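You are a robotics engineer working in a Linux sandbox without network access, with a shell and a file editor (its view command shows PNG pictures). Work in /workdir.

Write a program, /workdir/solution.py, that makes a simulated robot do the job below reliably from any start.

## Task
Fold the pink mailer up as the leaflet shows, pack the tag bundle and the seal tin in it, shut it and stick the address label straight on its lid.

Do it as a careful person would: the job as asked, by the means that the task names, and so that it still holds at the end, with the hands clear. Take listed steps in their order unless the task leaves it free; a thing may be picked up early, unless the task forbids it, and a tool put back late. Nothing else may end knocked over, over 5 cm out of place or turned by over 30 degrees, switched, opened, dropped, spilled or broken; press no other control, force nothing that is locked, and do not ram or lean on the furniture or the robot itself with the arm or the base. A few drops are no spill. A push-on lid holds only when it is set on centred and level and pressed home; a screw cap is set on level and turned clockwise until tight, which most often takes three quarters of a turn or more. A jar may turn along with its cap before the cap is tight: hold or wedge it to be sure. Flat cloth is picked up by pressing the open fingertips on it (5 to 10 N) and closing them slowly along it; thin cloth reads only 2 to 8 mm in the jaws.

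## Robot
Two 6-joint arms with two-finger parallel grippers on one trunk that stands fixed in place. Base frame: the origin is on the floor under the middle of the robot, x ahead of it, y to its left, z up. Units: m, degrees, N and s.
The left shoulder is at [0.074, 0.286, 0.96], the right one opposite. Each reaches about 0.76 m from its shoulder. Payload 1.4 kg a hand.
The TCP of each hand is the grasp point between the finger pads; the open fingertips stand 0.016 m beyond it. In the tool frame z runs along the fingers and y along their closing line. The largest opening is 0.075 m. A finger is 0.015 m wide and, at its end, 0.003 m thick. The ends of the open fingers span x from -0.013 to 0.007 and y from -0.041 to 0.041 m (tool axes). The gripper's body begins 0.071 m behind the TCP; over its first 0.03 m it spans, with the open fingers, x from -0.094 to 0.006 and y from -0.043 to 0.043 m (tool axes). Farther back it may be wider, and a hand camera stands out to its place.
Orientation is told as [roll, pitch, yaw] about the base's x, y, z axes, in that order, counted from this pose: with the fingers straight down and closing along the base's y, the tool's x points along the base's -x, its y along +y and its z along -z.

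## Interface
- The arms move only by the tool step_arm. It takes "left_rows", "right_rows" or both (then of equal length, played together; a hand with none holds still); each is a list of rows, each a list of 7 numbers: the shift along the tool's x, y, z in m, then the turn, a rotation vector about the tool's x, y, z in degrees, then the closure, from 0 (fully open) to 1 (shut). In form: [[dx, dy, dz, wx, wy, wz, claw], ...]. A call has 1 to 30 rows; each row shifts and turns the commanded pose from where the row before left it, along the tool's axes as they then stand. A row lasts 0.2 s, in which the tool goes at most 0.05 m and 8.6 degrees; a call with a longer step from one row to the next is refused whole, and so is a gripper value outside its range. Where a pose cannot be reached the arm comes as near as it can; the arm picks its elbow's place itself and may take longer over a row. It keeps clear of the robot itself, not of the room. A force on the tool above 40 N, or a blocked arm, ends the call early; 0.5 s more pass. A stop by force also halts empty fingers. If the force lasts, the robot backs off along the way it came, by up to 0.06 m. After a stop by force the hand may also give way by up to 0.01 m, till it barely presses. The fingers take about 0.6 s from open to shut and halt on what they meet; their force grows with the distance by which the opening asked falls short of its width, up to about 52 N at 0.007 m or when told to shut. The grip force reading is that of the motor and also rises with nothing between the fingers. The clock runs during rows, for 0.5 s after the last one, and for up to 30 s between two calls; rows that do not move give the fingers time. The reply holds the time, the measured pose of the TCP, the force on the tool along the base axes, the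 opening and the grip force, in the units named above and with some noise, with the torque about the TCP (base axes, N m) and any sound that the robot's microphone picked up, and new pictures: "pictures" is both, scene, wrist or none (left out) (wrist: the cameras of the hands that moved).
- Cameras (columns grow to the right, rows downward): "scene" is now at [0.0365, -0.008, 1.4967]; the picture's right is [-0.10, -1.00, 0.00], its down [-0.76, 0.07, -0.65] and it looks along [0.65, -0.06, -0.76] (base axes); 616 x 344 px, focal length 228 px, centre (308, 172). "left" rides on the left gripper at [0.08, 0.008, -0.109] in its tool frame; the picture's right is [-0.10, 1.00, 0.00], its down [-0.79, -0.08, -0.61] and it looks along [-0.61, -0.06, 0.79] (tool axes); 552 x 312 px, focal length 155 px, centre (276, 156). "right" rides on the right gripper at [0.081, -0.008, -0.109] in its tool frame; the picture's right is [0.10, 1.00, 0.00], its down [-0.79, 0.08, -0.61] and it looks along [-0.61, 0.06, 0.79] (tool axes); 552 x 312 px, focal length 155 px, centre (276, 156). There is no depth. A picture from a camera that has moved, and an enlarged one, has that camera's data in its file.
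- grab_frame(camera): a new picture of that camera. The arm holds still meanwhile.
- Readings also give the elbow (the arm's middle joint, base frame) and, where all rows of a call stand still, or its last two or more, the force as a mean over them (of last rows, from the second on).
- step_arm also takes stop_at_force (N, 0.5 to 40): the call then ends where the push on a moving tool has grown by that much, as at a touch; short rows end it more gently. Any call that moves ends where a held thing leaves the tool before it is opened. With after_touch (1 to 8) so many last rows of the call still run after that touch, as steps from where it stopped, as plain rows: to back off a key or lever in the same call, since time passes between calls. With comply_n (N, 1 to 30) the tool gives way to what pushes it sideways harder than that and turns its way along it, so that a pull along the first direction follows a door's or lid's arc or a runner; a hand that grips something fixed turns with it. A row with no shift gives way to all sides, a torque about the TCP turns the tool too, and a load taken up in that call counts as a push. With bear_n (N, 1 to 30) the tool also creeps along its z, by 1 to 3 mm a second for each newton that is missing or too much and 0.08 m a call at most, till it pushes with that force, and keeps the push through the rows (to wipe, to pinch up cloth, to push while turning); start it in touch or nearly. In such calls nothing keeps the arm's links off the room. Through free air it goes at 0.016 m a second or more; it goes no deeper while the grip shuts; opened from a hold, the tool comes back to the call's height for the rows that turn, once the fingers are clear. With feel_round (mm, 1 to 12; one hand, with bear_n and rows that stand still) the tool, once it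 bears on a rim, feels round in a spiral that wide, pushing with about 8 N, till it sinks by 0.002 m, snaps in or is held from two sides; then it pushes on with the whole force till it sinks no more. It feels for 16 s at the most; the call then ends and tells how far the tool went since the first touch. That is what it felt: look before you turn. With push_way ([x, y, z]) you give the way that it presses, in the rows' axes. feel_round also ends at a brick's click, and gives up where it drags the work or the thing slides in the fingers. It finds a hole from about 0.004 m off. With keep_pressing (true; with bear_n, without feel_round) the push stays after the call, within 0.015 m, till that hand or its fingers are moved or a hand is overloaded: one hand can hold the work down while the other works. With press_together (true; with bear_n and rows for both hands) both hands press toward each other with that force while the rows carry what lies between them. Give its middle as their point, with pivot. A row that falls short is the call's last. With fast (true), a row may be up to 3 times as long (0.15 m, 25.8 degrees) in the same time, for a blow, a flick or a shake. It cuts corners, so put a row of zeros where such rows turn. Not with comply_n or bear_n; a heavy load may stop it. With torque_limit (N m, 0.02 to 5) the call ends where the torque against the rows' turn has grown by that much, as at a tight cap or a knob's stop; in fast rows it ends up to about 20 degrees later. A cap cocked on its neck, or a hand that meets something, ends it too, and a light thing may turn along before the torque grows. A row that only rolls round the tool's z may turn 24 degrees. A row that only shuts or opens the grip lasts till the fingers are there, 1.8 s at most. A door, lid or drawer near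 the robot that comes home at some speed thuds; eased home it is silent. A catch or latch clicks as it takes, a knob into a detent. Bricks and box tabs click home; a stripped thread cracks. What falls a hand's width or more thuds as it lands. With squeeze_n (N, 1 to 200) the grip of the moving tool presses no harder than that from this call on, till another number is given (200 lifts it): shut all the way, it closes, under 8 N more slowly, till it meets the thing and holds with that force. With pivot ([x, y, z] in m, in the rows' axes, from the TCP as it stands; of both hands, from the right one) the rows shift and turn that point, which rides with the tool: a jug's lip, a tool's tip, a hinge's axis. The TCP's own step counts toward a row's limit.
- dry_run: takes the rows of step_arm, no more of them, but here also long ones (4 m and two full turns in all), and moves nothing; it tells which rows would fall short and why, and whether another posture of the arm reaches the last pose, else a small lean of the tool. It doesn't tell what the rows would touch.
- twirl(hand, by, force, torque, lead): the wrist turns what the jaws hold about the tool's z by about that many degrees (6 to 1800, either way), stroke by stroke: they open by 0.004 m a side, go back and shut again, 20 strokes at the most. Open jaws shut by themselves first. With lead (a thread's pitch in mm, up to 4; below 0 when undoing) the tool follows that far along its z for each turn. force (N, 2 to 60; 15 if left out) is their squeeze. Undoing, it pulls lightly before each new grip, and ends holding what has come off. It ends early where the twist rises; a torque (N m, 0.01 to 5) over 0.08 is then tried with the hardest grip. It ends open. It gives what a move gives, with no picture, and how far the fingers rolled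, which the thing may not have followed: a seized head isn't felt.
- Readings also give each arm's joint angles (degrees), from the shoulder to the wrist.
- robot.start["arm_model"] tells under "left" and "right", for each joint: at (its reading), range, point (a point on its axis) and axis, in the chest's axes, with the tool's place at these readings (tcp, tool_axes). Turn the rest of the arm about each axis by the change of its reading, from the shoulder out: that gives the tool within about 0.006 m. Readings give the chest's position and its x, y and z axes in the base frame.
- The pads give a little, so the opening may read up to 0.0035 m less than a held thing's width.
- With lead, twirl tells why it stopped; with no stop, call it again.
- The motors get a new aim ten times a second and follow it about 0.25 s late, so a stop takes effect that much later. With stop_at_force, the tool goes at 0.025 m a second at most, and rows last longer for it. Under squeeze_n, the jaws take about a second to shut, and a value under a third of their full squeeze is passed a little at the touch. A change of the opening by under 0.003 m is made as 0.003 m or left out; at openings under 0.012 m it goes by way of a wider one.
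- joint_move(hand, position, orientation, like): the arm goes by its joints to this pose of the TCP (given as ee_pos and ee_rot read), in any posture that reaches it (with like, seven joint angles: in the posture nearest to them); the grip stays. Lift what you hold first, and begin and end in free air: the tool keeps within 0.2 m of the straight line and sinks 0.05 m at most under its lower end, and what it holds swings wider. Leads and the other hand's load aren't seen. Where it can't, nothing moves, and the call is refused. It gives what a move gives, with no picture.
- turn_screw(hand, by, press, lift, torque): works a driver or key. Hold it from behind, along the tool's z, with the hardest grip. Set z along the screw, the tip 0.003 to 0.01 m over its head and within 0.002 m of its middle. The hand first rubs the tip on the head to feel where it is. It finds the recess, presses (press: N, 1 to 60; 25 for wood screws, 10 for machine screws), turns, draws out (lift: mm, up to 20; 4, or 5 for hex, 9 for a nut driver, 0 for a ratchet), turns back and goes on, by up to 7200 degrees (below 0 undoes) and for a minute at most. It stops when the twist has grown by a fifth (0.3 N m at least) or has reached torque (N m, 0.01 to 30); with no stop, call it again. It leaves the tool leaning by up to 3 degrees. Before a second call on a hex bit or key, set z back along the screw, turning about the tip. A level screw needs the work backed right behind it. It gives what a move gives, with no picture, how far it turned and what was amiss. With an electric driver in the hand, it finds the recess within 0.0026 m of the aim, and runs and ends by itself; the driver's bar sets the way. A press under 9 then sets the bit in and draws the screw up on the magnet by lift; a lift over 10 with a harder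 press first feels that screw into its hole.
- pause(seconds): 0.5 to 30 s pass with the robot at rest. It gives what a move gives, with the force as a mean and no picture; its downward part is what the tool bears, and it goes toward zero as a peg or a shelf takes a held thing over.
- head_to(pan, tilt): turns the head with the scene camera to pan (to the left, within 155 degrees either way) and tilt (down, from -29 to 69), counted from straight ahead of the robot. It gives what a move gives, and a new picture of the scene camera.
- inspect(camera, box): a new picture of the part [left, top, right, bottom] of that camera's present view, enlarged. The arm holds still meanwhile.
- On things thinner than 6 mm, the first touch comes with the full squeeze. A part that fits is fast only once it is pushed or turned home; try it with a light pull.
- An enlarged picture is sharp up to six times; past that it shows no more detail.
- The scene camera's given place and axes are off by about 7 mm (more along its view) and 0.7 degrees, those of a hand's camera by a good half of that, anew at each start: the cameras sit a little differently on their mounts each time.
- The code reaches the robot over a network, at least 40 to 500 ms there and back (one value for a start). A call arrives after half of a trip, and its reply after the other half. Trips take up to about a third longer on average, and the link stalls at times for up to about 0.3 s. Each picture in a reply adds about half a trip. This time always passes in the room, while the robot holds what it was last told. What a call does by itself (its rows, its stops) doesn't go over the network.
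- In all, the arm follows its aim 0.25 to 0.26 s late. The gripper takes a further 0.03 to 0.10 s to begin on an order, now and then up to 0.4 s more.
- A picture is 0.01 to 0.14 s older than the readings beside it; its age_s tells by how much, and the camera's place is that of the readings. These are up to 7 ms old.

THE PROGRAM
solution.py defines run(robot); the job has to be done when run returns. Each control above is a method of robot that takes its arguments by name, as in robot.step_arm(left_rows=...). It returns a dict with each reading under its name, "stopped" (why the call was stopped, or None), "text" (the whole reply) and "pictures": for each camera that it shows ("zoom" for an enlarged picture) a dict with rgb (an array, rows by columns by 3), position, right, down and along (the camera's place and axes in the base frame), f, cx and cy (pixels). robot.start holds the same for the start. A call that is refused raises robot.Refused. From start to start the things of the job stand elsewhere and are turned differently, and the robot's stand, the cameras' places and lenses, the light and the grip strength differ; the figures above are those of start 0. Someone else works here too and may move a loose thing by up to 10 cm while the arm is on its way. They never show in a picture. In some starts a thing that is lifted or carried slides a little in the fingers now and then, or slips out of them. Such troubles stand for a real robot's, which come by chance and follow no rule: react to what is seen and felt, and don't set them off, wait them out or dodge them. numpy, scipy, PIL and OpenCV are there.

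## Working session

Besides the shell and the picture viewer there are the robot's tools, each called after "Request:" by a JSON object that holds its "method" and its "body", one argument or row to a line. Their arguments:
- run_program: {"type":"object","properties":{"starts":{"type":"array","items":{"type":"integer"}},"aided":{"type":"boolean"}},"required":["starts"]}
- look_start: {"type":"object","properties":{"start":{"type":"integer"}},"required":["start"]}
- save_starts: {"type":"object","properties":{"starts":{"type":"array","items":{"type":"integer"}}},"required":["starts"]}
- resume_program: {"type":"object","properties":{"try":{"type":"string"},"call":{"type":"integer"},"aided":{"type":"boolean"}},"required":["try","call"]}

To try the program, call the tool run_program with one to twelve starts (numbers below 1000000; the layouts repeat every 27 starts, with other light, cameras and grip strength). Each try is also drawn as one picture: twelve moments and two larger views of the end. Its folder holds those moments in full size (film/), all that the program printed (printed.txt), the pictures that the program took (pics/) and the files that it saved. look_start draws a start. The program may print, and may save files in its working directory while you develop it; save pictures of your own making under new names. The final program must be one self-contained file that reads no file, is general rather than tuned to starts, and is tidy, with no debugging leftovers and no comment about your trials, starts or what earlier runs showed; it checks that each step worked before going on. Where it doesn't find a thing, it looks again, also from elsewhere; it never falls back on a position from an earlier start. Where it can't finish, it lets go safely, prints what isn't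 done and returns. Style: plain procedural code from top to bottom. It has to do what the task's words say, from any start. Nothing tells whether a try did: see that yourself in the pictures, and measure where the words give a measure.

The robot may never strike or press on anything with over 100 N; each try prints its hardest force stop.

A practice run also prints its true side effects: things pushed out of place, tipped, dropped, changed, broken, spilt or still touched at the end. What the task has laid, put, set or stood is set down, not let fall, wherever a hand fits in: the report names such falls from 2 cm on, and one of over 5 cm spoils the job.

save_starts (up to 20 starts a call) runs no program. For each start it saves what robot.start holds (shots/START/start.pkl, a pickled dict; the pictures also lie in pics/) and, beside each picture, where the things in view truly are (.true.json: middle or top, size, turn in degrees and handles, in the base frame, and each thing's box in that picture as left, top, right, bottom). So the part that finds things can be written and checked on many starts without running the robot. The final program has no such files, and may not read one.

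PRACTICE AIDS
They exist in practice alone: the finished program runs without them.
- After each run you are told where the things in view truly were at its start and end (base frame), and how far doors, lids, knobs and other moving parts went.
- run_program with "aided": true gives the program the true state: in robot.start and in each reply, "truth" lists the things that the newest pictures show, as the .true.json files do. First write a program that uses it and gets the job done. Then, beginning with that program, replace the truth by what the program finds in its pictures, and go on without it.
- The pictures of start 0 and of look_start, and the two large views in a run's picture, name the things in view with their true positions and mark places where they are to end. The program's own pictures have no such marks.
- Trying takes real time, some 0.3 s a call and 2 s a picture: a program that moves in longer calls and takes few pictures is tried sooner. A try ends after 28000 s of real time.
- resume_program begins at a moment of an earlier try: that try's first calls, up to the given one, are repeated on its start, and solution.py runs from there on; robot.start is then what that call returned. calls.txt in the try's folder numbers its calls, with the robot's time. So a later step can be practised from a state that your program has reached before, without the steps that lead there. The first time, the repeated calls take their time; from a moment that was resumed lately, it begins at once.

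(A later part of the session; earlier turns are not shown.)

```bash
cd /workdir; sed -n 1,175p src/i_fold.py
```

```text
#= Getting ready
def survey():
    """Find the feeder, the desk's edge and the free room."""
    cam=S['head']=snapshot(); rough=locate('label',cam,(0.55,-0.2,FEEDER_TOP),0.3)
    S['label']=locate('label',snapshot(rough['p'],0.13),rough['p'],0.02); S['edge']=front_edge(cam); map_desk(cam)
    log_survey(cam)
    if S['label']['score']<0.9: raise RuntimeError('cannot see the label')
def measure():
    """Learn the flaws of the arms and cameras from views of the flat blank."""
    for _ in range(3):
        rest_head(S['box']); before=S['box']; views=[]
        for hand in HANDS:
            for stance in sorted(viewpoints(hand,spot(before,'base',0,40),10),key=lambda stance:joints(hand,*stance[:2])[5]): travel(hand,stance,0.05); views.append(hand_view(hand))
            park(hand)
        look()
        if np.linalg.norm(S['box']['p']-before['p'])>0.004: continue
        flaws,S['box'],count=flaws_from(views,before); log_flaws(views,before,flaws,count)
        if count>=6 and rest_head(S['box']): break
    else: raise RuntimeError('could not measure the arms against the mailer')
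    for hand in HANDS: S[hand]['flaws']=flaws[hand]
    survey(); look()
def get_ready():
    """Clear the view, find the mailer, and measure on it where both arms see it well."""
    S['box']=dict(lying_at(0.45,0.1,-90),**dict.fromkeys(CREASES,0)); S['head flaw']=(np.zeros(6),Z); park()
    S['reply']=S['robot'].head_to(pan=0,tilt=58); S['head']=snapshot(); S['box']=find_mailer(S['box'],S['head']); survey(); measure()
    if np.linalg.norm(spot(S['box'],'base',0,40)-shoulder('right'))>0.7:
        goal=edge_station(); insist('slide the blank nearer',lambda:off_goal(goal)[0]<4,nudge,goal,tries=10); measure()
#= Sliding the mailer on the desk
def planar(points): return points[...,0]+1j*points[...,1]
def footprint():
    """The rim of the flat or the folded mailer, its outward directions, and points all over it."""
    if S['locked']: return planar(BORDER[OWNER==0]),planar(OUTWARD[OWNER==0]),planar(POINTS['base'])
    return planar(BORDER),planar(OUTWARD),planar(np.concatenate(list(POINTS.values())))
def shoves():
    """Pushes on the mailer's rim, each with the pole that it turns the mailer about, and how far."""
    point,outward,solid=footprint(); centre=solid.mean(); radius=np.abs(solid-centre).mean()
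    free=np.abs((point+0.016*outward)[:,None]-solid).min(1)>0.0148
    if S['locked']: free&=np.abs(point[:,None]-planar(PANELS['base']['outline'])).min(1)>0.014
    choices=np.broadcast_arrays(point[free][1::3,None,None],outward[free][1::3,None,None],np.radians([-16,0,16])[:,None],np.array([0.007,0.014,0.026,0.045,0.07,0.1]))
    point,outward,slant,length=(a.ravel() for a in choices); force=-outward*np.exp(1j*slant)
    spin=(np.conj(point-centre)*force).imag/radius**2+1e-6; pole=centre+1j*force/spin
    return point,outward,pole,np.sign(spin)*length/np.abs(point-pole)
def misplacement(place,facing,goal,rim):
    """How far the mailer is from a goal (place, facing, slack), 1 being near, and how tight it lies."""
    rim=place[...,None]+facing[...,None]*rim; tight=np.maximum(0,0.025-space(rim)).max(-1); off=(place-goal[0])/goal[1]; slack=goal[2]
    if S['locked']: tight=tight+np.maximum(0,S['edge'][1]+0.005-(rim/planar(S['edge'][0])).real).max(-1)
    return np.sqrt((off.real/slack[0])**2+(off.imag/slack[1])**2+(np.angle(facing/goal[1])/slack[2])**2)+tight*200,tight
def edge_station():
    """Where the blank's front wall juts over the desk's edge and its sides lie free."""
    inward=planar(S['edge'][0]); places=inward*(S['edge'][1]+0.06+1j*np.arange(0.11,0.26,0.01))
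    tight=np.maximum(0,0.035-space(places[:,None]-1j*inward*planar(BORDER))).max(1)
    return places[np.argmin(tight*5+np.abs(places.imag-0.13))],-1j*inward,(0.025,0.008,0.07)
def off_goal(goal): return misplacement(planar(S['box']['p']),planar(S['box']['R'][:,0]),goal,footprint()[0])
def plan_stroke(hand,points,things):
    """The shut fingertips' way through these points."""
    axes=leanings((0,22,42),6); lowest=(CORNERS@axes[:,2].T).min(0)[:,None]*Z
    costs=np.max([trouble(hand,point-lowest,axes,1,things) for point in (points[0],points[0]+0.04*Z,points[-1])],0)/2+1-axes[:,2,2]**2; k=costs.argmin()
    return costs[k],(hand,points-lowest[k],axes[k])
def stroke(hand,tips,R,most=4):
    down=0*Z if S['locked'] else -Z; end=tips[-1]-(0.014 if S['locked'] else 0.006)*unit(tips[-1]-tips[-2]); way=[(b,R,1,1.5*unit(b-a)+2*down) for a,b in zip(tips,tips[1:])]
    travel(hand,(tips[0]+0.04*Z,R,1)); go(hand,(tips[0]+0.006*Z,R,1)); settle(hand)
    go(hand,[(tips[0],R,1,down*k/2) for k in range(5)],step=0.003); follow(hand,way[:1]+way+way[-1:]*4,most)
    log_lag(hand,'nudge')
    go(hand,[(end,R,1,down),(end+0.04*Z,R,1)])
def under_board(box): return 0 if S['locked'] else on_board(card(box)[:,:3],-0.004).sum()
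def swing_clear():
    """Pin the blank under a finger, and turn it about that to draw it out from under the board."""
    box=S['box']; pivot=spot(box,'base',95,0,0.75)
    def swung(angle): return dict(box,p=pivot+turn(Z,angle)@(box['p']-pivot),R=turn(Z,angle)@box['R'])
    angle=3+min(range(0,22,3),key=lambda angle:under_board(swung(angle))); states=[swung(part) for part in np.linspace(0,angle,6)]
    points=np.array([spot(box,'base',-185,66,-0.75)]+[spot(state,'base',-185,55,-0.75) for state in states])
    pushing=affordable(plan_stroke('left',points,thinned(S['room'])),'swing the blank clear')
    hold('right',affordable(plan_press('right',[pivot],np.r_[sweep('left',[(tip,pushing[2],1) for tip in pushing[1]]),S['room']]),'pin the blank'),22)
    stroke(*pushing,8); back_off('right'); S['maybe']=[box]; S['box']=states[-1]
def nudge(goal):
    """Push the mailer once by its rim, looking two pushes ahead."""
    if under_board(S['box'])>6: return swing_clear()
    box=S['box']; place,facing=planar(box['p']),planar(box['R'][:,0]); now,tight=off_goal(goal); height,wide=(0.044,0.008) if S['locked'] else (0,0)
    point,outward,pole,angle=shoves(); rim=np.unique(point)[::2]; spin=np.exp(1j*angle); shift=pole*(1-spin); room=thinned(S['room']); options=[]
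    places,facings=place+facing*shift,facing*spin; after,tighter=misplacement(places,facings,goal,rim)
    first=np.argsort(after+1000*np.maximum(0,tighter-max(tight,0.01)))[:200]; onward=places[first,None]+facings[first,None]*shift,facings[first,None]*spin
    second=np.argsort(misplacement(*onward,goal,rim[:1])[0],1)[:,:40]; later=misplacement(*(np.take_along_axis(a,second,1) for a in onward),goal,rim)[0].min(1)
    for i,cost in sorted(zip(first,np.minimum(after[first],0.75*later+0.25*after[first]+0.3)),key=lambda pair:pair[1]):
        if cost>cheapest(options)[0]: break
        line=place+facing*np.r_[point[i]+(0.014+2*wide)*outward[i],pole[i]+(point[i]+(0.004+wide/2)*outward[i]-pole[i])*np.exp(1j*angle[i]*np.linspace(0,1,5))]
        points=np.c_[line.real,line.imag,np.full(6,DESK+height)]
        if space(line).min()<0.012 or inside_edge(points).min()<0.012: continue
        more,pushing=cheapest([plan_stroke(hand,points,room) for hand in HANDS])
        if more<4: options.append((cost+more,(i,pushing)))
    i,pushing=affordable(cheapest(options),'push the mailer',np.inf if options else 0)
    log('nudge',pushing[0],'now %.1f'%now,np.round(point[i]*1000),'to',np.round(places[i]*1000),np.degrees(np.angle(facings[i])).round())
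    stroke(*pushing); box.update(lying_at(places[i].real,places[i].imag,np.degrees(np.angle(facings[i]))))
#= Raising the back and the front wall
def over_edge(flat,tilt): return tipped(flat,-tilt,-inside_edge(flat['p']))
def see_tilted(flat):
    """Where the blank that is tilted over the desk's edge would lie if it were level, and its tilt."""
    cam=snapshot(*middle_of(flat,S['head'])); rough=max(range(0,36,2),key=lambda tilt:likeness(over_edge(flat,tilt),cam))
    def make(x): return over_edge(slid(flat,*x[:3]),x[3]),cam
    fits=[fit(make,[0,0,0,rough+more],[0.01,0.01,4,8],(16,12,8,5,3))[0] for more in (-4,0,4)]; x=max(fits,key=lambda x:likeness(*make(x)))
    log('tilted',x*[1e3,1e3,1,1]); log_picture(cam,'seesaw',make(x)[0])
    return slid(flat,*x[:3]),x[3]
def seesaw(flat,stance):
    """Press the jutting front wall down, on an arc round the desk's edge, until the lid has risen."""
    lever=-inside_edge(stance[0]); angle=16; hover('right',stance,0.006); go('right',stance,step=0.003)
    for _ in range(4):
        inward,down=direction(angle)*[-lever,lever]+[lever,0]
        go('right',(stance[0]+(inward+0.15*down)*S['edge'][0]-down*Z,stance[1],1,-1.5*Z),step=0.003,hold=2); flat,tilt=see_tilted(flat)
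        log_lag('right','seesaw')
        if tilt>=17: return flat,tilt
        angle+=min(8,21-tilt)
    raise RuntimeError('the blank did not tilt over the edge')
def wing_grip(slant): return 'left wing',np.array([-0.098,0.182,0]),turn(Z,slant)@turn(Y,-90)@turn(Z,90)@DOWN
def wing_states(flat,tilt,goal,bend,top):
    """The blank held by its wing: drawn from the edge to its goal, and with its back wall raised."""
    flat=dict(flat,**{'left wing':bend}); goal=dict(flat,p=goal['p'],R=goal['R']); path=[on_the_way(flat,goal,share) for share in (0,0.3,0.6,1)]
    drawn=[tipped(state,-angle,-min(0.113,inside_edge(state['p']))) for state,angle in zip(path,np.linspace(tilt,13,4))]
    return drawn,[dict(goal,back=angle) for angle in np.linspace(20,top,4)]
def on_the_way(a,b,share): return dict(b,**dict(zip('pR',between((a['p'],a['R']),(b['p'],b['R']),share))))
def plan_wing(flat,tilt):
    room=thinned(S['room']); options=[]
    for goal in [station(0.39,0.13,yaw) for yaw in (-80,-90,-68)]:
        tight=400*crowding(goal)
        for slant,bend,top in [(slant,bend,top) for slant in (0,8,16,26) for bend in (20,26,33) for top in (75,65,55)]:
            grip=wing_grip(slant); drawn,arc=wing_states(flat,tilt,goal,bend,top); entry=entry_of(over_edge(flat,tilt),grip,**{'left wing':bend})
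            cost=worst('left',entry+[gripping(state,grip) for state in drawn+arc],room)+tight+bend/15+(75-top)/5
            options.append((cost,(grip,entry,drawn,arc)))
    return cheapest(options)
def lift_lid():
    """Tilt the blank over the desk's edge, pinch a wing, draw it back and lift the lid by that."""
    goal=edge_station(); insist("slide the blank to the desk's edge",lambda:off_goal(goal)[0]<1.3,nudge,goal,tries=14)
    flat=S['box']; entry=affordable(plan_wing(flat,20),'pinch the wing')[1]
    things=np.r_[sweep('left',entry),raised(card(over_edge(flat,21))),S['room']]; inside=1000*inside_edge(flat['p'])
    points=[spot(flat,'base',x,max(-103,-inside-lever),0.75) for lever in (36,30,24) for x in (20,50,-30)]
    pressing=affordable(plan_press('right',points,things,(0,18,32,40,48,55)),'tilt the blank',40)
    flat,tilt=seesaw(flat,pressing); grip,entry,drawn,arc=affordable(plan_wing(flat,tilt),'pinch the wing'); S['box']=over_edge(flat,tilt)
    take('left',grip,entry); log_peek(); go('right',(pressing[0]+0.008*Z,pressing[1],1),step=0.004); back_off('right'); park('right')
    carry('left',drawn+arc[:1]); look(others=[flat],tilt=3); seen=level(S['box'])
    arc=[dict(state,p=seen['p'],R=seen['R']) for state in arc]; grip=S['left']['grip']=grip_at(arc[0],'left wing',S['left']['goal'])
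    things=np.concatenate([sweep('left',[gripping(state,grip) for state in arc]),S['room']]+[raised(card(state)) for state in arc])
    hold('right',affordable(plan_hold('right',[(50,-15),(70,-25),(110,-15)],things),'hold the blank'),height=0.015)
    carry('left',arc[1:],hold=20); log_peek(); carry('left',[dict(arc[0],back=springs_back_to(arc[-1]['back'])+4)]); release('left'); back_off('right')
def bend_back(spots,top):
    """Hold the blank down and push its back wall over to this angle, by the lid."""
    box=S['box']; box.update({'left wing':0,'back':box['back']+min(0,box['lid'])*0.7,'lid':max(0,box['lid'])}); low=dict(box,back=max(18,box['back']-6))
    top+=np.clip(springs_back_to(top)+3-box['back'],0,7)*(box['back']>72); things=np.r_[taken_by('left',plan_fold('left',low,'back',spots,top)[1]),raised(card(box))]
    holding=affordable(plan_hold('right',[(20,-30),(60,-25),(60,0),(110,-15),(130,0),(150,0),(170,0)],things),'hold the mailer',30)
    plan=affordable(plan_fold('left',low,'back',spots,top,sweep('right',[holding])),'bend the back wall over',40)
    hold('right',holding,20); enter('left',plan); bend('left',plan,1.5 if top<135 else 3); box['back']=springs_back_to(top); back_off('right')
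def toward_hinge(box):
    """Far out on the lid while the push is level; near its crease, to spare that, once it is downward."""
    return np.interp(box['back'],[108,142],[208,120])
def crowding(box):
    """By how much the mailer, or the left hand that is to raise its lid, is too near to other things."""
    balls=card(box); low=balls[balls[:,2]<BOARD_TOP+0.005]; apart=cdist(np.r_[balls[:,:3],[spot(box,'base',-190,170,90)]],S['room'][:,:3])-S['room'][:,3]
    return max(0,0.03-space(planar(low)).min(),0.02-apart.min(),(0.11-apart[-1].min())/2*(box['back']<66))
def station(x,y,yaw,**angles):
    """The mailer at a place near (x, y) that leaves it on the desk and clear of other things."""
    states=[dict(S['box'],**lying_at(max(x+dx,S['edge'][1]+0.07),y+dy,yaw),**angles) for dx in (0,-0.015,-0.03,-0.045) for dy in np.arange(-0.05,0.12,0.01)]
    return min(states,key=lambda state:5*crowding(state)+np.hypot(*(state['p'][:2]-[x,y])))
def home(): return station(0.39,0.13,-80)
def lies_near(goal,reach,swing): return np.linalg.norm(S['box']['p']-goal['p'])<reach and abs(wrapped(heading(S['box']['R'])-heading(goal['R'])))<swing
def shift_to(goal):
    """Take the open mailer by its front wall as far toward the goal as one grip allows."""
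    rest=S['box']['front']; box=dict(S['box'],front=max(rest,80)); goal=dict(box,p=goal['p'],R=goal['R']); options=[]
    for share in (1,0.6,0.35):
        states=[on_the_way(box,goal,part) for part in np.linspace(0,share,5)]
        for hand in HANDS:
            cost,grip=plan_grip(hand,[-25,25],states,S['room'],(-15,0,15,35)); options.append((cost+(1-share)*8,(hand,grip,states)))
    hand,grip,states=affordable(cheapest(options),'move the mailer',40); grip_wall(hand,grip)
    carry(hand,[dict(state,p=state['p']+0.004*Z) for state in states]+states[-1:]); release(hand); S['box']['front']=rest
def bring_to(goal,reach=0.04,swing=11):
    if S['box']['front']>30: insist('move the mailer into place',lambda:lies_near(goal,reach,swing),shift_to,goal)
def at_home(action,*arguments):
    bring_to(station(0.395,0.14,-86)); action(*arguments)
def tip_onto_lid():
```

```bash
cd /workdir; sed -n 176,400p src/i_fold.py; cat src/m_run.py
```

```text
    flat=S['box']; top=flat['back']-8; states=[flat]+[tipped(flat,tilt,back=top) for tilt in np.linspace(0,top,5)[1:]]
    plan=affordable(plan_push('left','back',[('lid',x,y) for y in (190,160) for x in (-40,0)],states,[0,0.03,0.03,0.03,0.25],4,-1),'tip the mailer')
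    enter('left',plan); S['maybe']=[flat]; S['box']=states[-1]
    go('left',plan['way'][:-1],step=0.015); go('left',plan['way'][-1:],step=0.004); go('left',plan['leave'],step=0.015); park()
    look('back',others=[tipped(flat,top+more,back=top+more) for more in (-8,8)],tilt=5)
def raise_front():
    """Tip the mailer onto its lid, pinch the front wall, and keep that upright while setting it down."""
    if tilt_of(S['box'])<20: tip_onto_lid()
    now=S['box']; flat=level(now); options=[]
    if tilt_of(now)<20: S['box']=flat; raise RuntimeError('the mailer did not stay tipped')
    S['box']=flat; goal=home(); S['box']=now
    _,y,z=(spot(now,'front',0,-113.3)-flat['p'])@flat['R']*1000; tilt=np.arcsin(np.clip((z-57)/112,0,1))
    def over(box,grip,y,z,claw): return spot(box,'base',grip[0],y,z),box['R']@turn(Y,grip[1])@turn(Z,grip[2])@DOWN,claw
    path=[on_the_way(flat,goal,share) for share in (0.2,0.6,0.9,1)]
    for grip in [(x,lean,roll) for x in (45,-45) for lean in (0,15,30,45) for roll in (0,180)]:
        way=[over(flat,grip,y+13,z+25,0.3),over(flat,grip,y+13,z-28,0.3),over(flat,grip,y+13,z-28,1)]
        way+=[over(box,grip,56-112*np.cos(t),112*np.sin(t)+29,1) for box,t in zip(path,np.linspace(tilt,0,4))]+[over(goal,grip,-56,29,0.3),over(goal,grip,-62,85,0.3)]
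        options.append((worst('right',way,around('right'))+grip[1]/60+(grip[0]<0)/2,(grip,way)))
    grip,way=affordable(cheapest(options),'pinch the front wall')
    travel('right',way[0]); go('right',way[1]); settle('right'); S['right']['grip']=grip; go('right',way[2],hold=2); log('opening',opening('right')); log_peek()
    go('right',way[3:7],step=0.012,hold=20); log_peek(); go('right',way[7],hold=2); S['right']['grip']=None; go('right',way[8]); S['box']=dict(goal,front=48)
#= The ears
def fold_back_ear(name):
    box=S['box']; hand=name.split()[0]; s=-SIDE[hand]; other=OTHER[hand]; held=dict(box,back=min(box['back'],73)); spots=[(name,s*120,75)]
    things=np.r_[taken_by(hand,plan_fold(hand,held,name,spots,148)[1]),raised(card(held,all_but('back',*branch('lid'))))]
    prop=affordable(plan_prop(other,[-s*10,-s*30,-s*50],80,things),'prop the back wall',45)
    plan=affordable(plan_fold(hand,held,name,spots,148,sweep(other,[prop])),'fold the '+name)
    hold(other,narrowed(prop,0.45),14); go(other,[(*narrowed(prop,claw),-14*Z) for claw in np.linspace(0.45,0,5)[1:]]); S['box']=held
    enter(hand,plan); bend(hand,plan); held[name]=86; park(hand)
    go(other,(*narrowed(prop,0.45),-5*Z)); back_off(other)
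def fold_front_ear(name):
    box=S['box']; hand=name.split()[0]; s=-SIDE[hand]; other=OTHER[hand]; held=dict(box,front=80); spots=[(name,s*120,-85)]
    things=np.r_[taken_by(hand,plan_fold(hand,held,name,spots,142)[1]),raised(card(box,branch('back')))]
    grip=affordable(plan_grip(other,[s*20,-s*25,-s*40],[held,dict(box,front=90)],things),'hold the front wall')
    plan=affordable(plan_fold(hand,held,name,spots,142,sweep(other,[gripping(held,grip)])),'fold the '+name)
    grip_wall(other,grip); carry(other,[held],12); enter(hand,plan); bend(hand,plan); S['box'][name]=86; park(hand)
    release(other); S['box']['front']=max(box['front'],55)
def fold_flap(name):
    """Hold the tray, whose walls stand firm by now, and bend an ear or a wing over."""
    box=S['box']; hand=name.split()[0]; s=-SIDE[hand]; other=OTHER[hand]; top=151+5*(box[name]>80) if 'wing' in name else 146
    spots=[(name,s*x,y) for x,y in {'wing':[(114,158),(111,152)],'back':[(120,75),(114,80)],'front':[(120,-85),(114,-85)]}[name.split()[1]]]
    things=np.r_[taken_by(hand,plan_fold(hand,box,name,spots,top)[1]),raised(card(box,branch('lid')))]
    grip=affordable(cheapest([plan_grip(other,[-s*20,-s*35],[box],things,(0,15,25,35)),plan_side_grip(other,[box],things)]),'hold the mailer',45)
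    plan=affordable(plan_fold(hand,box,name,spots,top,sweep(other,[gripping(box,grip)])),'fold the '+name)
    grip_wall(other,grip); carry(other,[box],14); enter(hand,plan); bend(hand,plan); S['box'][name]=90; park(hand); release(other)
def set_ear(hand,end):
    name='%s %s ear'%(hand,end); action=fold_flap if S['locked'] else fold_back_ear if end=='back' else fold_front_ear
    set_flap(name,58,80,action,[name]+['front']*(action is fold_front_ear))
def plan_ear_grip(hand,upright,things):
    """A grip on a back ear by which the back wall can be kept upright."""
    name=hand+' back ear'; box=S['box']; near=np.r_[raised(card(box,all_but(name))),S['room']]; things=thinned(things); options=[]
    for lean,roll in [(lean,roll) for lean in (25,32,39,46,53) for roll in (90,-90)]:
        grip=grip_at(upright,name,(spot(upright,name,-112*SIDE[hand],84),upright['R']@turn(X,lean)@turn(Z,roll)@DOWN))
        options.append((2*worst(hand,entry_of(box,grip,back=84),near,0.018)+worst(hand,[gripping(upright,grip)],things)+lean/60,grip))
    return cheapest(options)
def lean_lid_back():
    """Bend the lid away from the tray, so that its wings cannot catch the rising sides."""
    box=S['box']; upright=dict(box,back=90); states=[dict(upright,lid=angle) for angle in np.linspace(box['lid']+8,-54,5)]; options=[]
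    for hand,other in OTHER.items():
        if S['locked']: cost,grip=plan_grip(other,[-20,20],[box],np.r_[raised(card(states[0],branch('lid'))),S['room']])
        else: cost,grip=plan_ear_grip(other,upright,np.r_[raised(card(states[0],all_but(other+' back ear'))),S['room']])
        spots=[('lid',-SIDE[hand]*x,y) for x in (-35,-10,25,55) for y in (205,180)]
        more,plan=plan_push(hand,'lid',spots,states,[0,0.1,0.16,0.16,0.16],1,-1,sweep(other,[gripping(upright,grip)])); options.append((cost+more+6*S[hand]['leans'],(hand,other,grip,plan)))
    hand,other,grip,plan=affordable(cheapest(options),'lean the lid back',50); S[hand]['leans']+=1
    take(other,grip,entry_of(box,grip,back=84)); carry(other,[upright],5); carry(other,[upright],14)
    # Heeling the hand presses the tray's far side down too, so that the tray cannot swivel.
    tip,R=S[other]['goal']; go(other,(tip,turn(box['R'][:,1],5*SIDE[other])@R,1,-18*Z))
    enter(hand,plan); bend(hand,plan,1.5); S['box'].update(back=86,lid=-22); park(hand); go(other,(tip,R,1,-5*Z)); release(other)
def set_lid(most,tries):
    for _ in range(tries):
        if S['box']['lid']>most: attempt('lean the lid back',at_home,lean_lid_back,moved=['back','lid'])
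#= The side walls
def direction(angle): return np.array([np.cos(np.radians(angle)),np.sin(np.radians(angle))])
def straddle(box,s,upper,lean,width,push,y=-11):
    """Jaws across side s, given by the upper or inner fingertip's (x, z) and their width in mm."""
    middle=upper+direction(-lean)*width/2
    return spot(box,'base',s*middle[0],y,middle[1]),box['R']@turn(Y,s*lean)@turn(X,29)@turn(Z,90)@DOWN,closure(width/1000),box['R']@[s*push[0],0,push[1]]
def raising(box,s,k):
    """The k-th of seven stances that lift a side from underneath."""
    angle,out,width=((14,38,0),(26,38,0),(40,38,0),(52,36,0),(64,30,30),(77,24,45),(90,20,45))[k]; normal=direction(angle+90)
    return straddle(box,s,[85.8,0]+direction(angle)*(63+out)-normal*3,55,width,normal*1.9,np.interp(angle,[14,52],[-30,-11]))
def rolling(box,s):
    """One finger stays outside the wall while the other rolls the rim and the lining over the ears."""
    way=[]
    for angle,out,width in ((115,24,45),(140,22,45),(165,18,34),(190,16,31)):
        normal=direction(angle+90); way.append(straddle(box,s,[85.8,58.7]+direction(angle)*out-normal,55,width,np.minimum(normal*150/out,[-2,9])))
    return way
def locking(box,s):
    """Crease the rim, take the lining down inside, and pinch and rock it until its tabs click."""
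    stations=[(53,53,20,(-2,-17)),(35,36,34,(0,-5)),(15,31,44,(0,-2)),(-4,28,48,(0,-1)),(-4,14,49,(0,0)),(-4,0,50,(0,0)),(3,7,50,(0,0)),(8,7,50,(0,0)),(8,0,50,(0,-2)),(0,0,50,(0,-2))]; way=[]
    for lean,ajar,depth,push in stations:
        upper=[80.4,59]-depth*direction(90-ajar); way.append(straddle(box,s,upper,lean,max(5,(87-upper[0])/direction(lean)[0])+8*(lean>50),push))
    return way
def lifted(box):
    """The mailer held up for a finger to get under a side: only its front, while it is limp."""
    return dict(box,p=box['p']+0.04*Z) if S['locked'] else tipped(box,22,front=68)
def side_ways(hand,start,end):
    """The mailer's states and the hand's stances, from under the side to half way up."""
    s=-SIDE[hand]; states=[dict(on_the_way(start,end,share),front=88 if S['locked'] else 78) for share in (0,0.1,0.4,0.7,1)]
    way=[raising(state,s,k) for k,state in enumerate(states)]; tip,R=way[0][:2]
    return states,[(tip+start['R']@[s*x,0,z],R,1) for x,z in ((0.042,0.03),(0.042,-0.012),(0,-0.012),(0,0))],way
def side_station(hand):
    """Where to lift the mailer for a finger to get under a side, and where to close that side."""
    s=-SIDE[hand]; room=thinned(S['room']); options=[]
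    for y,yaw in [(y,yaw) for y in (0.15,0.17,0.2,0.23) for yaw in (-90,-82,-98)]:
        end=dict(station(0.385,y,yaw,**{hand+' wall':50}),front=90,**{hand+' wall':S['box'][hand+' wall']}); cost=worst(hand,[drawn_back(raising(end,s,1),0.05)]+[raising(end,s,k) for k in (1,3,5,6)]+rolling(end,s)+locking(end,s),room)+abs(yaw+90)/20+abs(y-0.15)*20
        for aside,up in [(aside,up) for aside in (0,0.04,0.08) for up in (0,0.04,0.08)[:3 if S['locked'] else 1]]:
            start=dict(end,p=end['p']+[0,-SIDE[hand]*aside,up]); _,entry,way=side_ways(hand,start,end)
            options.append((cost+worst(hand,entry+way,room)+10*(aside+up),(start,end)))
    return affordable(cheapest(options),'close the %s side'%hand)
def raise_side(hand,start,end):
    """Lift the gripped mailer, get a finger under its side and bend that up while setting it down."""
    s=-SIDE[hand]; other=OTHER[hand]; box=S['box']; states,entry,way=side_ways(hand,start,end)
    if S['locked']: carry(other,[dict(box,p=box['p']+0.02*Z),lifted(start)])
    else: carry(other,[dict(box,front=80),dict(start,front=80),tipped(start,12,front=68),lifted(start)])
    log_peek(); travel(hand,entry[0]); go(hand,entry[1:],step=0.012); carry(other,states[:1],0 if S['locked'] else 6)
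    move({hand:way,other:[(*gripping(state,S[other]['grip']),-6*Z*(state['p'][2]<DESK+0.002)) for state in states]},step=0.012); carry(other,[end],14)
    follow(hand,[raising(end,s,5),raising(end,s,6)],3); go(hand,[raising(end,s,k)[:3] for k in (5,4,3,2)]); S['box'][hand+' wall']=50; back_off(hand)
def push_upright(hand):
    box=S['box']; states=[dict(box,back=angle) for angle in np.linspace(box['back']-5,98,3)]
    plan=affordable(plan_push(hand,'back',[('lid',-SIDE[hand]*65,y) for y in (165,145,200)],states,[0,0.04,0.08],0,things=around(hand)),'push the back wall upright')
    enter(hand,plan); go(hand,plan['way'],step=0.012,hold=15); log_peek(); go(hand,plan['leave']); box['back']=85
def meeting(box,hand):
    """The way from outside a half raised side to where its lining lies over the ears."""
    s=-SIDE[hand]
    if box[hand+' rim']+box[hand+' lining']>40: way=[straddle(box,s,np.array([x,26])-70*direction(-55),55,70,(push,0)) for x,push in ((135,0),(105,-1),(88,-2))]+rolling(box,s)[2:]
    else: way=[raising(box,s,k) for k in range(int(np.clip(box[hand+' wall']/13-1.7,0,4)),7)]+rolling(box,s)
    return [drawn_back(way[0],0.05),way[0][:3]],way[1:]
def mark_closed(hand):
    S['box'].update(dict.fromkeys(side_parts(hand),90),front=88,back=88); S['locked']|={'front','back',*side_parts(hand)}
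def lock_side(hand):
    """Roll the lining over the ears and rock it until its tabs click into the base."""
    box=S['box']; S['heard']=''; entry,way=meeting(box,hand); travel(hand,entry[0]); go(hand,entry[1]); settle(hand); follow(hand,way,3); log_peek()
    way=locking(box,-SIDE[hand]); rock=[(way[6:8],0.025,2),(way[8],0.025,3),(way[9],0.025,2)]
    lay=[(way[0],0.008,12),(way[1:4],0.008,1),(way[4:6],0.002,3),*rock,*rock]; rise=[([stance[:3] for stance in way[4:0:-1]],0.008,0)]
    for part,step,rest in lay+2*(rise+lay):
        if 'click' in S['heard']: break
        go(hand,part,step=step,hold=rest)
        if rest==12: log_peek()
    log('heard',S['heard']); go(hand,(None,None,None),hold=2); log_peek(); box.update(dict.fromkeys(side_parts(hand),90),front=88,back=88)
    if 'click' in S['heard']: mark_closed(hand)
    go(hand,(None,None,closure(opening(hand)+0.02)),hold=3); go(hand,(S[hand]['goal'][0]+[0,0.01*SIDE[hand],0.064],None,None))
def stays_closed(hand):
    """Whether a side that no hand holds stands closed; if its tabs are out, it springs open."""
    parts=side_parts(hand); sprung=dict(S['box'],**dict(zip(parts,(50,42,60,80,80))),front=88 if S['locked'] else 52)
    look(*parts[:3],others=[sprung]); wall,rim,lining=(S['box'][n] for n in parts[:3])
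    return wall>80 and wall+rim+lining>255
def close_side(hand):
    s=-SIDE[hand]; other=OTHER[hand]; wall,rim=side_parts(hand)[:2]
    for end in ('back','front') if S['box'][wall]<25 else (): set_ear(hand,end)
    start,end=side_station(hand); states=[lifted(start)]+side_ways(hand,start,end)[0]+[end]
    things=np.r_[sweep(hand,[raising(end,s,4)]+rolling(end,s)+locking(end,s)),S['room']]
    grip_wall(other,affordable(plan_side_grip(other,states,things) if S['locked'] else plan_grip(other,[-s*20,-s*30,-s*40],states,things),'hold the mailer',40))
    if S['box'][wall]<25: raise_side(hand,start,end)
    else: carry(other,[dict(S['box'],front=85),dict(end,front=85),end]); carry(other,[end],14)
    park(hand); look(wall,rim,others=[dict(S['box'],**{wall:3,rim:angle}) for angle in (0,45)])
    if S['box'][wall]<25:
        # An ear that stands out keeps the wall down, so that the rim bends instead.
        S['box'].update({ear:min(S['box'][ear],74) for ear in side_parts(hand)[3:] if S['box'][rim]>15}); raise RuntimeError('the side did not rise')
    if not S['locked']: push_upright(hand)
    lock_side(hand); park(hand); release(other); park(other)
    if wall not in S['locked'] and stays_closed(hand): mark_closed(hand)
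def fold_up():
    step('ready',get_ready)
    step('back',insist,'lift the lid',bent('back',17),lift_lid,moved=['back'])
    step('half',insist,'raise the back wall',bent('back',42),bend_back,[('tuck',-55,235),('lid',-68,212)],108,moved=['back'])
    step('front',insist,'raise the front wall',bent('front',30),raise_front,moved=['front','back'])
    step('over',insist,'stand the back wall up',bent('back',84),at_home,bend_back,[('lid',-66,toward_hinge)],152,moved=['back','lid'])
    for hand in ('right','left'): step('b'+hand,set_ear,hand,'back')
    step('lean',set_lid,-9,3)
    for hand in ('right','left'): step('f'+hand,set_ear,hand,'front')
    for hand in HANDS: step('l'+hand,set_lid,3,1); step('s'+hand,insist,'close the %s side'%hand,lambda:hand+' wall' in S['locked'],close_side,hand,moved=side_parts(hand)[:3])
#= The job
def run(robot):
    stages=[('fold the mailer up',fold_up),('pack it',pack_up),('shut it',shut_up),('stick the label on',label_up)]; begin(robot)
    while stages:
        try: stages[0][1](); stages.pop(0)
        except Exception as snag:
            print('Giving up: %s. Not done: %s.'%(snag,', '.join(what for what,_ in stages))); let_go(); return
    print('The mailer is folded, packed, shut and labelled.')
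```

```bash
cd /workdir; cat src/d_see.py src/g_room.py
```

```text
#= Fitting the mailer to a picture
def camera(picture):
    axes=Rotation.from_matrix(np.array([picture['right'],picture['down'],picture['along']]).T).as_matrix()
    return dict(p=np.array(picture['position'],float),R=axes,f=picture['f'],centre=np.array([picture['cx'],picture['cy']])-0.5,rgb=picture['rgb'])
def shifted(cam,change,about):
    """The camera moved by change[:3] and turned by change[3:] about a point."""
    R=rotation(change[3:6])
    return dict(cam,R=R@cam['R'],p=about+R@(cam['p']-about)+change[:3])
def project(cam,points):
    local=(points-cam['p'])@cam['R']
    return cam['centre']+cam['f']*local[...,:2]/np.maximum(local[...,2:],1e-3)
def blur(image,sigma): return cv2.GaussianBlur(image,(0,0),sigma)
def tints(rgb):
    """Red and blue against green, less the cast that shows on the wood, and the brightness."""
    r,g,b=cv2.split(blur(rgb.astype('f4'),0.7)); red,blue,light=(r-g)/(r+g+20),(b-g)/(b+g+20),(r+g+b)/3
    wood=(red-blue>0.28)&(red+blue<0)&(light>55); cast=float(np.median((red+blue)[wood]))/2+0.043 if wood.mean()>0.02 else 0
    return red-cast,blue-cast,light
def lines(image,floor):
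    """Edges as doubled-angle vectors, so that both flanks of a thin line add up."""
    dy,dx=np.gradient(image)
    return np.dstack([dx*dx-dy*dy,2*dx*dy])/(dx*dx+dy*dy+floor**2)[...,None]
def prepared(cam):
    """The camera with its picture sorted into pink card, wood, edges and what the robot hides."""
    red,blue,light=tints(cam['rgb']); magenta=np.clip(red+blue,-0.12,0.16)
    pink=ramp(magenta,0.02,0.08)*ramp(red,0.01,0.05)*ramp(light,15,30)
    wood=ramp(red-blue,0.14,0.24)*ramp(-magenta,-0.02,0.02)*ramp(light,35,55)
    near=cv2.dilate(blur(pink,1),np.ones((7,7)))[...,None]; edges=(lines(np.log(light+15),0.045)+lines(pink,0.15))*near
    robot=cv2.morphologyEx((cam.get('robot',0)*(pink+wood<0.4)).astype('u1'),cv2.MORPH_OPEN,np.ones((3,3)))
    return dict(cam,pink=pink,wood=wood,magenta=magenta,edges=blur(edges,0.8),wide_edges=blur(edges,2)*1.5,worth=(pink-0.25-0.75*wood)*(1-robot),hidden=cv2.dilate(robot,np.ones((7,7))))
def silhouette(placed,cam,shrink=1):
    mask=np.zeros(np.array(cam['rgb'].shape[:2])//shrink,'u1')
    for name,(R,p) in placed.items():
        corners=PANELS[name]['outline']@R.T+p
        if ((corners-cam['p'])@cam['R'][:,2]).min()>0.01: cv2.fillPoly(mask,[np.round(((project(cam,corners)+0.5)/shrink-0.5)*16).astype('i4')],1,shift=4)
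    return mask
def border_points(box,cam):
    """The panels' rotations and shifts, and their borders on the faces toward the camera."""
    R,p=map(np.array,zip(*frames(box).values())); facing=R[:,:,2]*np.sign(np.sum(R[:,:,2]*(cam['p']-p),1))[:,None]
    return R,p,np.einsum('nij,nj->ni',R[OWNER],BORDER)+(p+facing*CARD/2)[OWNER]
def visible_borders(box,cam):
    """The border points that show as edges: indices, pixels, outward normals, length in pixels."""
    R,p,points=border_points(box,cam); eye=np.einsum('kji,kj->ki',R,cam['p']-p)[:,None]; rays=(points-cam['p'])@R
    share=-eye[...,2]/(rays[...,2]+1e-9); hidden=((share>0)&(share<0.9985)&(panel_at(eye+share[...,None]*rays)==np.arange(len(R))[:,None])).any(0)
    uv=project(cam,points); outward=np.einsum('nij,nj->ni',R[OWNER],OUTWARD)
    along=project(cam,points+0.001*np.cross(R[OWNER,:,2],outward))-uv; length=np.linalg.norm(along,axis=1)+1e-9
    normal=along[:,::-1]*[1,-1]/length[:,None]; normal*=np.sign(np.sum(normal*(project(cam,points+0.001*outward)-uv),1))[:,None]
    smooth=(BEYOND>=0)&(np.sum(R[OWNER,:,2]*R[BEYOND,:,2],1)>0.9); height,width=cam['pink'].shape
    inside=(uv>4).all(1)&(uv<[width-5,height-5]).all(1)&((points-cam['p'])@cam['R'][:,2]>0.03)
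    i=np.flatnonzero(inside&~hidden&~smooth); i=i[cam['hidden'][tuple(uv[i,::-1].astype(int).T)]==0]
    return i,uv[i],normal[i],length[i]*np.where(BEYOND[i]<0,6,3)
def edge_strength(edges,uv,normal):
    pixel=np.round(uv).astype(int); found=edges[np.clip(pixel[...,1],0,len(edges)-1),np.clip(pixel[...,0],0,edges.shape[1]-1)]
    return found[...,0]*(normal[...,0]**2-normal[...,1]**2)+found[...,1]*2*normal[...,0]*normal[...,1]
def likeness(box,cam):
    """How well a state of the mailer explains the picture's pink area and edges."""
    _,uv,normal,length=visible_borders(box,cam); cell=tuple((uv[:,::-1]/2).astype(int).T)
    # Borders that fall on one another share the edge that they lie on.
    crowd=np.zeros(np.array(cam['pink'].shape)//2,'f4'); np.add.at(crowd,cell,length); length=length/np.maximum(1,blur(crowd,1.6)[cell]*2)
    return length@(np.minimum(edge_strength(cam['wide_edges'],uv,normal),0.7)-0.22)+0.12*cv2.sumElems(silhouette(frames(box),cam)*cam['worth'])[0]
def matches(box,cam,reach,inner):
    """For each visible border point, the nearest edge of the picture across it."""
    i,uv,normal,_=visible_borders(box,cam); mask=silhouette(frames(box),cam).astype('f4'); steps=np.arange(-reach-4,reach+4.1,0.5)
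    outline=(sample(mask,uv+2.5*normal)<0.1)&(sample(mask,uv+5*normal)<0.1)&(sample(mask,uv-2.5*normal)>0.9)
    path=uv[:,None]+steps[:,None]*normal[:,None]; magenta,pink,wood=(sample(cam[k],path) for k in ('magenta','pink','wood'))
    drop=(magenta[:,6:-10]-magenta[:,10:-6])/0.15*pink[:,2:-14]*(1-pink[:,14:-2])*(0.5*inner+wood[:,14:-2])
    strength=np.where(outline[:,None],drop,0.6*inner*edge_strength(cam['edges'],path[:,8:-8],normal[:,None]))
    steps=steps[8:-8]; peak=np.argmax(strength*(1-0.4*(steps/reach)**2),1); weight=np.maximum(strength,0)**2*(np.abs(steps-steps[peak,None])<1.6)
    offset=weight@steps/(weight.sum(1)+1e-9); good=strength.max(1)>0.25
    return dict(i=i[good],uv=(uv+offset[:,None]*normal)[good],normal=normal[good],weight=np.where(outline,1,0.4)[good],tried=int((outline|inner).sum()))
def fit(make,x,spread,reaches,inner=False):
    """Refine the numbers x, from which make() builds a mailer and a camera, on the edges."""
    x=np.array(x,float); spread=np.array(spread,float); first=x.copy(); identity=np.eye(len(x))
    def errors(x,found):
        box,cam=make(x)
        return np.sum((project(cam,border_points(box,cam)[2][found['i']])-found['uv'])*found['normal'],1)
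    for reach in reaches:
        found=matches(*make(x),reach,inner); error=errors(x,found); change=np.zeros(len(x))
        slopes=np.array([(errors(x+0.01*step,found)-error)/0.01 for step in np.diag(spread)]).T
        for scale in np.maximum(reach/np.array([2,4,8]),[1.2,1,0.8]):
            weight=found['weight']/(1+((error+slopes@change)/scale)**2)**2/max(scale,1.5)**2; certainty=slopes.T@(slopes*weight[:,None])+identity
            change=-np.linalg.solve(certainty,slopes.T@(weight*error)+(x-first)/spread)
        x=x+change*spread
    agreeing=int(np.sum(np.abs(error+slopes@change)<1.5))
    return x,dict(agreeing=agreeing,share=agreeing/max(found['tried'],1),doubt=np.sqrt(np.diag(np.linalg.inv(certainty)))*spread)
def slid(box,x,y,yaw): return dict(box,p=box['p']+[x,y,0],R=turn(Z,yaw)@box['R'])
def best_places(box,cam,reach,yaws):
    """For each turn of the mailer, the shift within reach at which its silhouette fits best."""
    worth=cv2.resize(cam['worth'],None,fx=0.25,fy=0.25,interpolation=cv2.INTER_AREA); middle=box['p']+0.03*Z
    per_metre=(project(cam,middle+0.01*np.array([X,Y]))-project(cam,middle))/0.01/4; pad=int(reach*np.abs(per_metre).max())+1
    padded=np.pad(worth,pad); shifts=np.dstack(np.meshgrid(*[np.arange(-pad,pad+1)]*2))@np.linalg.inv(per_metre); far=np.linalg.norm(shifts,axis=2)>reach; found=[]
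    for yaw in yaws:
        mask=silhouette(frames(slid(box,0,0,yaw)),cam,4).astype('f4'); score=cv2.matchTemplate(padded,mask,cv2.TM_CCORR)-1e6*far
        found.append((score.max(),slid(box,*shifts.reshape(-1,2)[score.argmax()],yaw)))
    return [state for _,state in sorted(found,key=lambda f:-f[0])]
def scanned(box,cam,name,angles,merit,onward=None):
    """The best angle for one crease; the onward crease may bend back to make up for it."""
    states=[dict(box,**{name:angle}) for angle in [box[name],*angles]]
    if onward: states+=[dict(box,**{name:box[name]+step,onward:box[onward]-share*step}) for step in (-30,-24,-18,-12,-6,6,12,18) for share in (0.7,1,1.3)]
    return max(states,key=merit)
def refined(box,cam,spreads,reaches):
    def make(x): return dict(tipped(slid(box,*x[:3]),x[3]),**dict(zip(CREASES,x[4:]))),cam
    x,quality=fit(make,[0,0,0,0]+[box[n] for n in CREASES],spreads,reaches,True)
    return make(x)[0],quality
def estimate(guesses,cam,moved,tilt=0.01):
    """The state of the mailer in a picture. The creases that were moved may have any angle."""
    guess=guesses[0]; free=sorted((n for n in CREASES if n not in S['locked'] and (n in moved or guess[n] or not n.endswith(('rim','lining')))),key=lambda n:n not in moved)
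    spreads=[0.02,0.02,5,tilt]+[6 if n in moved else 3 if n in free else 0.01 for n in CREASES]; onward={'back':'lid','lid':'tuck'}; results=[]
    def merit(box): return likeness(box,cam)-sum((0.1 if n in moved else 0.3 if guess[n] else 0.6)*abs(box[n]-guess[n])+max(0,min(0,guess[n])-box[n]-3) for n in free)
    def improved(box,names,step):
        for name in names:
            angles=np.arange(min(0,guess[name])-12,126,step) if name in moved else box[name]+step*np.array([-4,-3,-2,-1,1,2,3,4])
            box=scanned(box,cam,name,angles,merit,onward.get(name) if box[name]>10 else None)
        box=max([box]+best_places(box,cam,0.02,(-6,-3,0,3,6))[:2],key=merit)
        return refined(box,cam,spreads,(8,5,3))
    rough=[improved(box,[n for n in free if n in moved or abs(guess[n])>12],6) for box in guesses+best_places(guess,cam,0.04,range(-18,19,3))[:1]]
    box,quality=max(rough,key=lambda option:merit(option[0]))
    for step in (6,3): box,quality=improved(box,free,step)
    return dict(box,**{n:0 for n in free if abs(box[n])<7 and (n!='lid' or box['back']<66)}),quality
#= Finding the things on the desk
BOARD_TOP=DESK+0.009
FEEDER_TOP=BOARD_TOP+0.075
def rectangle(left,right,near,far): return np.array([(left,near),(right,near),(right,far),(left,far)])/1000
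def disc(radius): return np.array([turn(Z,a)[:2,0] for a in range(0,360,15)])*radius/1000
def grid(centre,half,cell,z):
    steps=np.arange(-round(half/cell),round(half/cell)+1)*cell
    return np.dstack(np.broadcast_arrays(centre[0]+steps[:,None],centre[1]+steps,z))
def overhead(cam,image,points):
    """What an image of this camera shows at a grid of points."""
    uv=project(cam,points).astype('f4'); fine=np.linalg.norm(uv[len(uv)//2,1+len(uv)//2]-uv[len(uv)//2,len(uv)//2])
    return cv2.remap(blur(image.astype('f4'),max(0.3,fine/2.5)),uv,None,cv2.INTER_LINEAR)
def stencil(outline,hole,yaw,cell,size):
    """A kernel that averages over an outline, without its hole."""
    mask=np.zeros((2*size+1,2*size+1),'u1')
    for corners,value in ((outline,255),(hole,0)):
        if corners is not None: cv2.fillPoly(mask,[np.round(((corners@turn(Z,yaw)[:2,:2].T/cell*(1-0.5*cell/np.abs(corners).max())+size)[:,::-1])*16).astype('i4')],value,cv2.LINE_AA,4)
    return (mask/mask.sum()).astype('f4')
def colours(cam):
    """Maps of the parts of a picture that have each colour, whatever the light."""
    red,blue,light=tints(cam['rgb']); wood=cam['wood']>0.5
    warmth,usual=(np.percentile((red-blue)[wood],70),np.median(light[wood])) if wood.mean()>0.03 else (0.38,115)
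    cool,light,teal=warmth-red+blue,light/usual,ramp(-red,0.02,0.14)*ramp(-blue,-0.16,-0.08)
    white=ramp(cool,0.2,0.34)*ramp(light,0.8,1.25)*(1-cam['pink']); cream=ramp(cool,0.19,0.3)*ramp(light,0.6,1)*(1-cam['pink'])*(1-teal)
    pale=ramp(-red-blue,-0.14,-0.09)*ramp(red,-0.06,0)*(1-cam['wood'])*ramp(light,0.4,0.7)
    return dict(white=white,cream=cream,pale=pale,dark=ramp(-light,-0.85,-0.6),teal=teal,star=cam['pink']*ramp(blur(cream,4),0.1,0.25))
# Each thing's symmetry, and its looks from above as (colour, weight, outline, hole).
LOOKS={'label':(360,[('white',1,rectangle(-30,30,-42.5,42.5),None),('white',-0.6,rectangle(-38,38,-50,50),rectangle(-30,30,-42.5,42.5)),('dark',0.7,rectangle(-58,58,-16,98),rectangle(-32,32,-44,44))]),
'tag bundle':(180,[('cream',1,rectangle(-38,38,-21,21),None),('cream',-1,rectangle(-46,46,-29,29),rectangle(-38,38,-21,21)),('star',2.2,rectangle(-18,18,-10,10),None),('star',-2.2,rectangle(-34,34,-19,19),rectangle(-20,20,-12,12))]),
'seal tin':(1,[('teal',2.2,disc(21),None),('teal',-2.2,disc(32),disc(23))])}
LOOKS['stuck label']=(180,[(colour,1.3*np.sign(weight),*area) for colour,weight,*area in LOOKS['label'][1][:2]])
LOOKS['packed tag bundle']=(180,[('pale',1.3*weight,*area) for _,weight,*area in LOOKS['tag bundle'][1][:2]])
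def search(name,cam,centre,half,cell,yaws):
    layers=LOOKS[name][1]; size=int(max(np.linalg.norm(layer[2],axis=1).max() for layer in layers)/cell)+2; points=grid(centre,half+size*cell,cell,centre[2])
    maps=colours(cam); views={colour:overhead(cam,maps[colour],points) for colour,*_ in layers}; points=points[size:-size,size:-size]; options=[]
    for yaw in yaws:
        score=sum(weight*cv2.matchTemplate(views[colour],stencil(outline,hole,yaw,cell,size),cv2.TM_CCORR) for colour,weight,outline,hole in layers)
        score=blur(score,0.002/cell); options.append((-score.max(),dict(p=points.reshape(-1,3)[score.argmax()],R=turn(Z,yaw),score=score.max())))
    return cheapest(options)[1]
def locate(name,cam,centre,half):
    """The place near centre that looks most like this thing, with a score near 1 if it is there."""
    symmetry=LOOKS[name][0]; rough=search(name,cam,centre,half,0.003,range(0,symmetry,10))
    return search(name,cam,rough['p'],0.008,0.001,heading(rough['R'])+np.arange(-9,10,1.5)*(symmetry>1) if symmetry>1 else [0])
def placed(thing,points): return thing['p']+points@thing['R'].T
def block(xs,ys,zs): return np.array([(x,y,z) for x in xs for y in ys for z in zs],float)/1000
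def place_feeder(label):
    """Note the feeder, which stands under the label's inner end, and the label's sticky free end."""
    sides=np.linspace(-60,60,9); points=block(sides,sides+41,(0,-20,-40,-60)); shell=(np.abs(points[:,:2]-[0,0.041]).max(1)>0.059)|(points[:,2]==0)
    end=np.r_[block(range(-36,37,12),[-26],[0]),block(range(-30,31,10),[-42],[0])]
    S['label']=label; S['feeder']=thick(placed(label,points[shell]),0.002); S['room']=np.r_[S['fixed'],S['feeder'],thick(placed(label,end),0.003)]
def front_edge(cam):
    """The desk's front edge, as its inward normal and that normal's product with its points."""
    light=tints(cam['rgb'])[2]; top=cam['wood']*ramp(light/np.median(light[cam['wood']>0.5]),0.55,0.75)
    points=grid((0.45,0),0.45,0.002,DESK)[50:250,50::3]; wood,pink=overhead(cam,top,points),overhead(cam,cam['pink'],points); found=[]
    for j in range(wood.shape[1]):
        i=np.argmax(np.convolve(wood[:,j],np.ones(15)/15,'valid')>0.8)
        if i>10 and pink[i-10:i+5,j].mean()<0.2 and wood[i-10:i-4,j].max()<0.3: found.append(points[i+8,j]-X*0.002*(wood[i-6:i+9,j].sum()-0.5))
    if len(found)<12: raise RuntimeError('found no edge of the desk')
    found=np.array(found); pairs=np.random.default_rng(0).integers(len(found),size=(200,2))
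    normals=[unit(np.cross(found[max(pair)]-found[min(pair)],Z)) for pair in pairs if pair[0]!=pair[1]]; starts=[found[a] for a,b in pairs if a!=b]
    on_line=max((np.abs((found-start)@normal)<0.003 for normal,start in zip(normals,starts)),key=np.sum)
    slope,at=np.polyfit(found[on_line,1],found[on_line,0],1); normal=unit([1,-slope,0])
    # A dark moulding carries the top on beyond the veneer.
    return normal,normal[0]*at-0.057
def inside_edge(points): return points@S['edge'][0]-S['edge'][1]
def on_board(points,margin=0.):
    local=(points-S['label']['p'])@S['label']['R']
    return (np.abs(local[...,0])<0.087-margin)&(np.abs(local[...,1]+0.045)<0.162-margin)
def map_desk(cam):
    """Note how much room each place on the desk has, and where things stand in the hands' way."""
    points=grid((0.4,0),0.7,0.005,DESK); label=S['label']
    bare=(overhead(cam,cam['wood'],points)>0.4)|(overhead(cam,cv2.dilate(silhouette(frames(S['box']),cam),np.ones((7,7))),points)>0.1)|(inside_edge(points)<0.2)
    clutter=cv2.morphologyEx((~bare).astype('u1'),cv2.MORPH_OPEN,np.ones((4,4)))>0
    # The board's things hide the desk behind them, but nothing stands there.
    shade=np.zeros(cam['pink'].shape,'u1'); corners=placed(label,np.r_[block((-90,90),(-210,120),(-84,-55)),block((-65,65),(-45,105),[0])])
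    cv2.fillConvexPoly(shade,cv2.convexHull(project(cam,corners).astype('i4')),1); clutter&=overhead(cam,cv2.dilate(shade,np.ones((5,5))),points)<0.1
    S['space']=distance_transform_edt(~(clutter|on_board(points)))*0.005
    rim=points[(np.abs(distance_transform_edt(clutter)-3)<0.5)&(np.abs(points[...,1])<0.62)&(points[...,0]<0.82)]; rim=rim[np.unique(np.round(rim/0.035),axis=0,return_index=True)[1]]
    S['fixed']=np.concatenate([thick(rim+Z*z+X*0.2*z,0.02) for z in (0.02,0.07,0.12,0.17,0.22)])
    place_feeder(label)
def space(places):
    """The distance to the nearest thing on the desk, from places given as x + iy."""
    return sample(S['space'],np.stack([places.imag+0.7,places.real+0.3],-1)/0.005)
def snapshot(centre=None,half=0.):
    """A picture of the head camera: all of it, or enlarged to what lies within half of centre."""
    if centre is None: picture=S['robot'].grab_frame(camera='scene')['pictures']['scene']
    else: picture=enlarged(centre,half)
    cam=shifted(camera(picture),*S['head flaw'])
    return prepared(dict(cam,robot=robot_in(cam)))
def robot_in(cam):
    """A generous mask of where the arms and their mounting plate show in a picture."""
    mask=np.zeros(cam['rgb'].shape[:2],'u1'); cv2.fillConvexPoly(mask,project(cam,block((60,160),(-450,450),[865])[[0,1,3,2]]).astype('i4'),1)
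    for hand in HANDS:
        balls=shape(hand,*where(hand),S[hand]['claw']); sizes=cam['f']*(balls[:,3]*1.4+0.016)/np.maximum((balls[:,:3]-cam['p'])@cam['R'][:,2],0.1)
        for (u,v),size in zip(np.clip(project(cam,balls[:,:3]),-9999,9999),sizes): cv2.circle(mask,(int(u),int(v)),int(size),1,-1)
    return mask
def enlarged(centre,half):
    cam=S['head']; height,width=cam['rgb'].shape[:2]; tall=np.clip(cam['f']*half/((centre-cam['p'])@cam['R'][:,2]),height/12,height/2); size=np.array([tall*width/height,tall])
    middle=np.clip(project(cam,centre),size,[width,height]-size)
    return S['robot'].inspect(camera='scene',box=[int(v) for v in (*(middle-size),*(middle+size))])['pictures']['zoom']
def middle_of(box,cam):
    """Where to point the head camera, and how widely, to see all of the mailer."""
    points=card(box)[:,:3]; uv=project(cam,points); low,high=uv.min(0),uv.max(0); depth=(box['p']-cam['p'])@cam['R'][:,2]
    return cam['p']+depth*cam['R']@[*((low+high)/2-cam['centre'])/cam['f'],1],max((high-low)*[0.56,1])/2*depth/cam['f']+0.045
def find_mailer(box,cam):
    """Where on the desk a mailer in this state lies, from a wide picture."""
    points=grid((0.42,0.05),0.5,0.005,DESK); pink=cv2.morphologyEx((overhead(cam,cam['pink'],points)>0.5).astype('u1'),cv2.MORPH_OPEN,np.ones((5,5)))
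    count,patches,sizes,_=cv2.connectedComponentsWithStats(pink)
    if count<2: raise RuntimeError('cannot see the mailer')
    centre=points[patches==1+sizes[1:,cv2.CC_STAT_AREA].argmax()].mean(0); box=dict(box,p=box['p']*Z+centre*[1,1,0])
    options=[refined(state,cam,[0.03,0.03,8,0.01]+[0.01]*len(CREASES),(6,4,3))[0] for state in best_places(box,cam,0.16,range(0,360,5))[:6]]
    return max(options,key=lambda state:likeness(state,cam))
```

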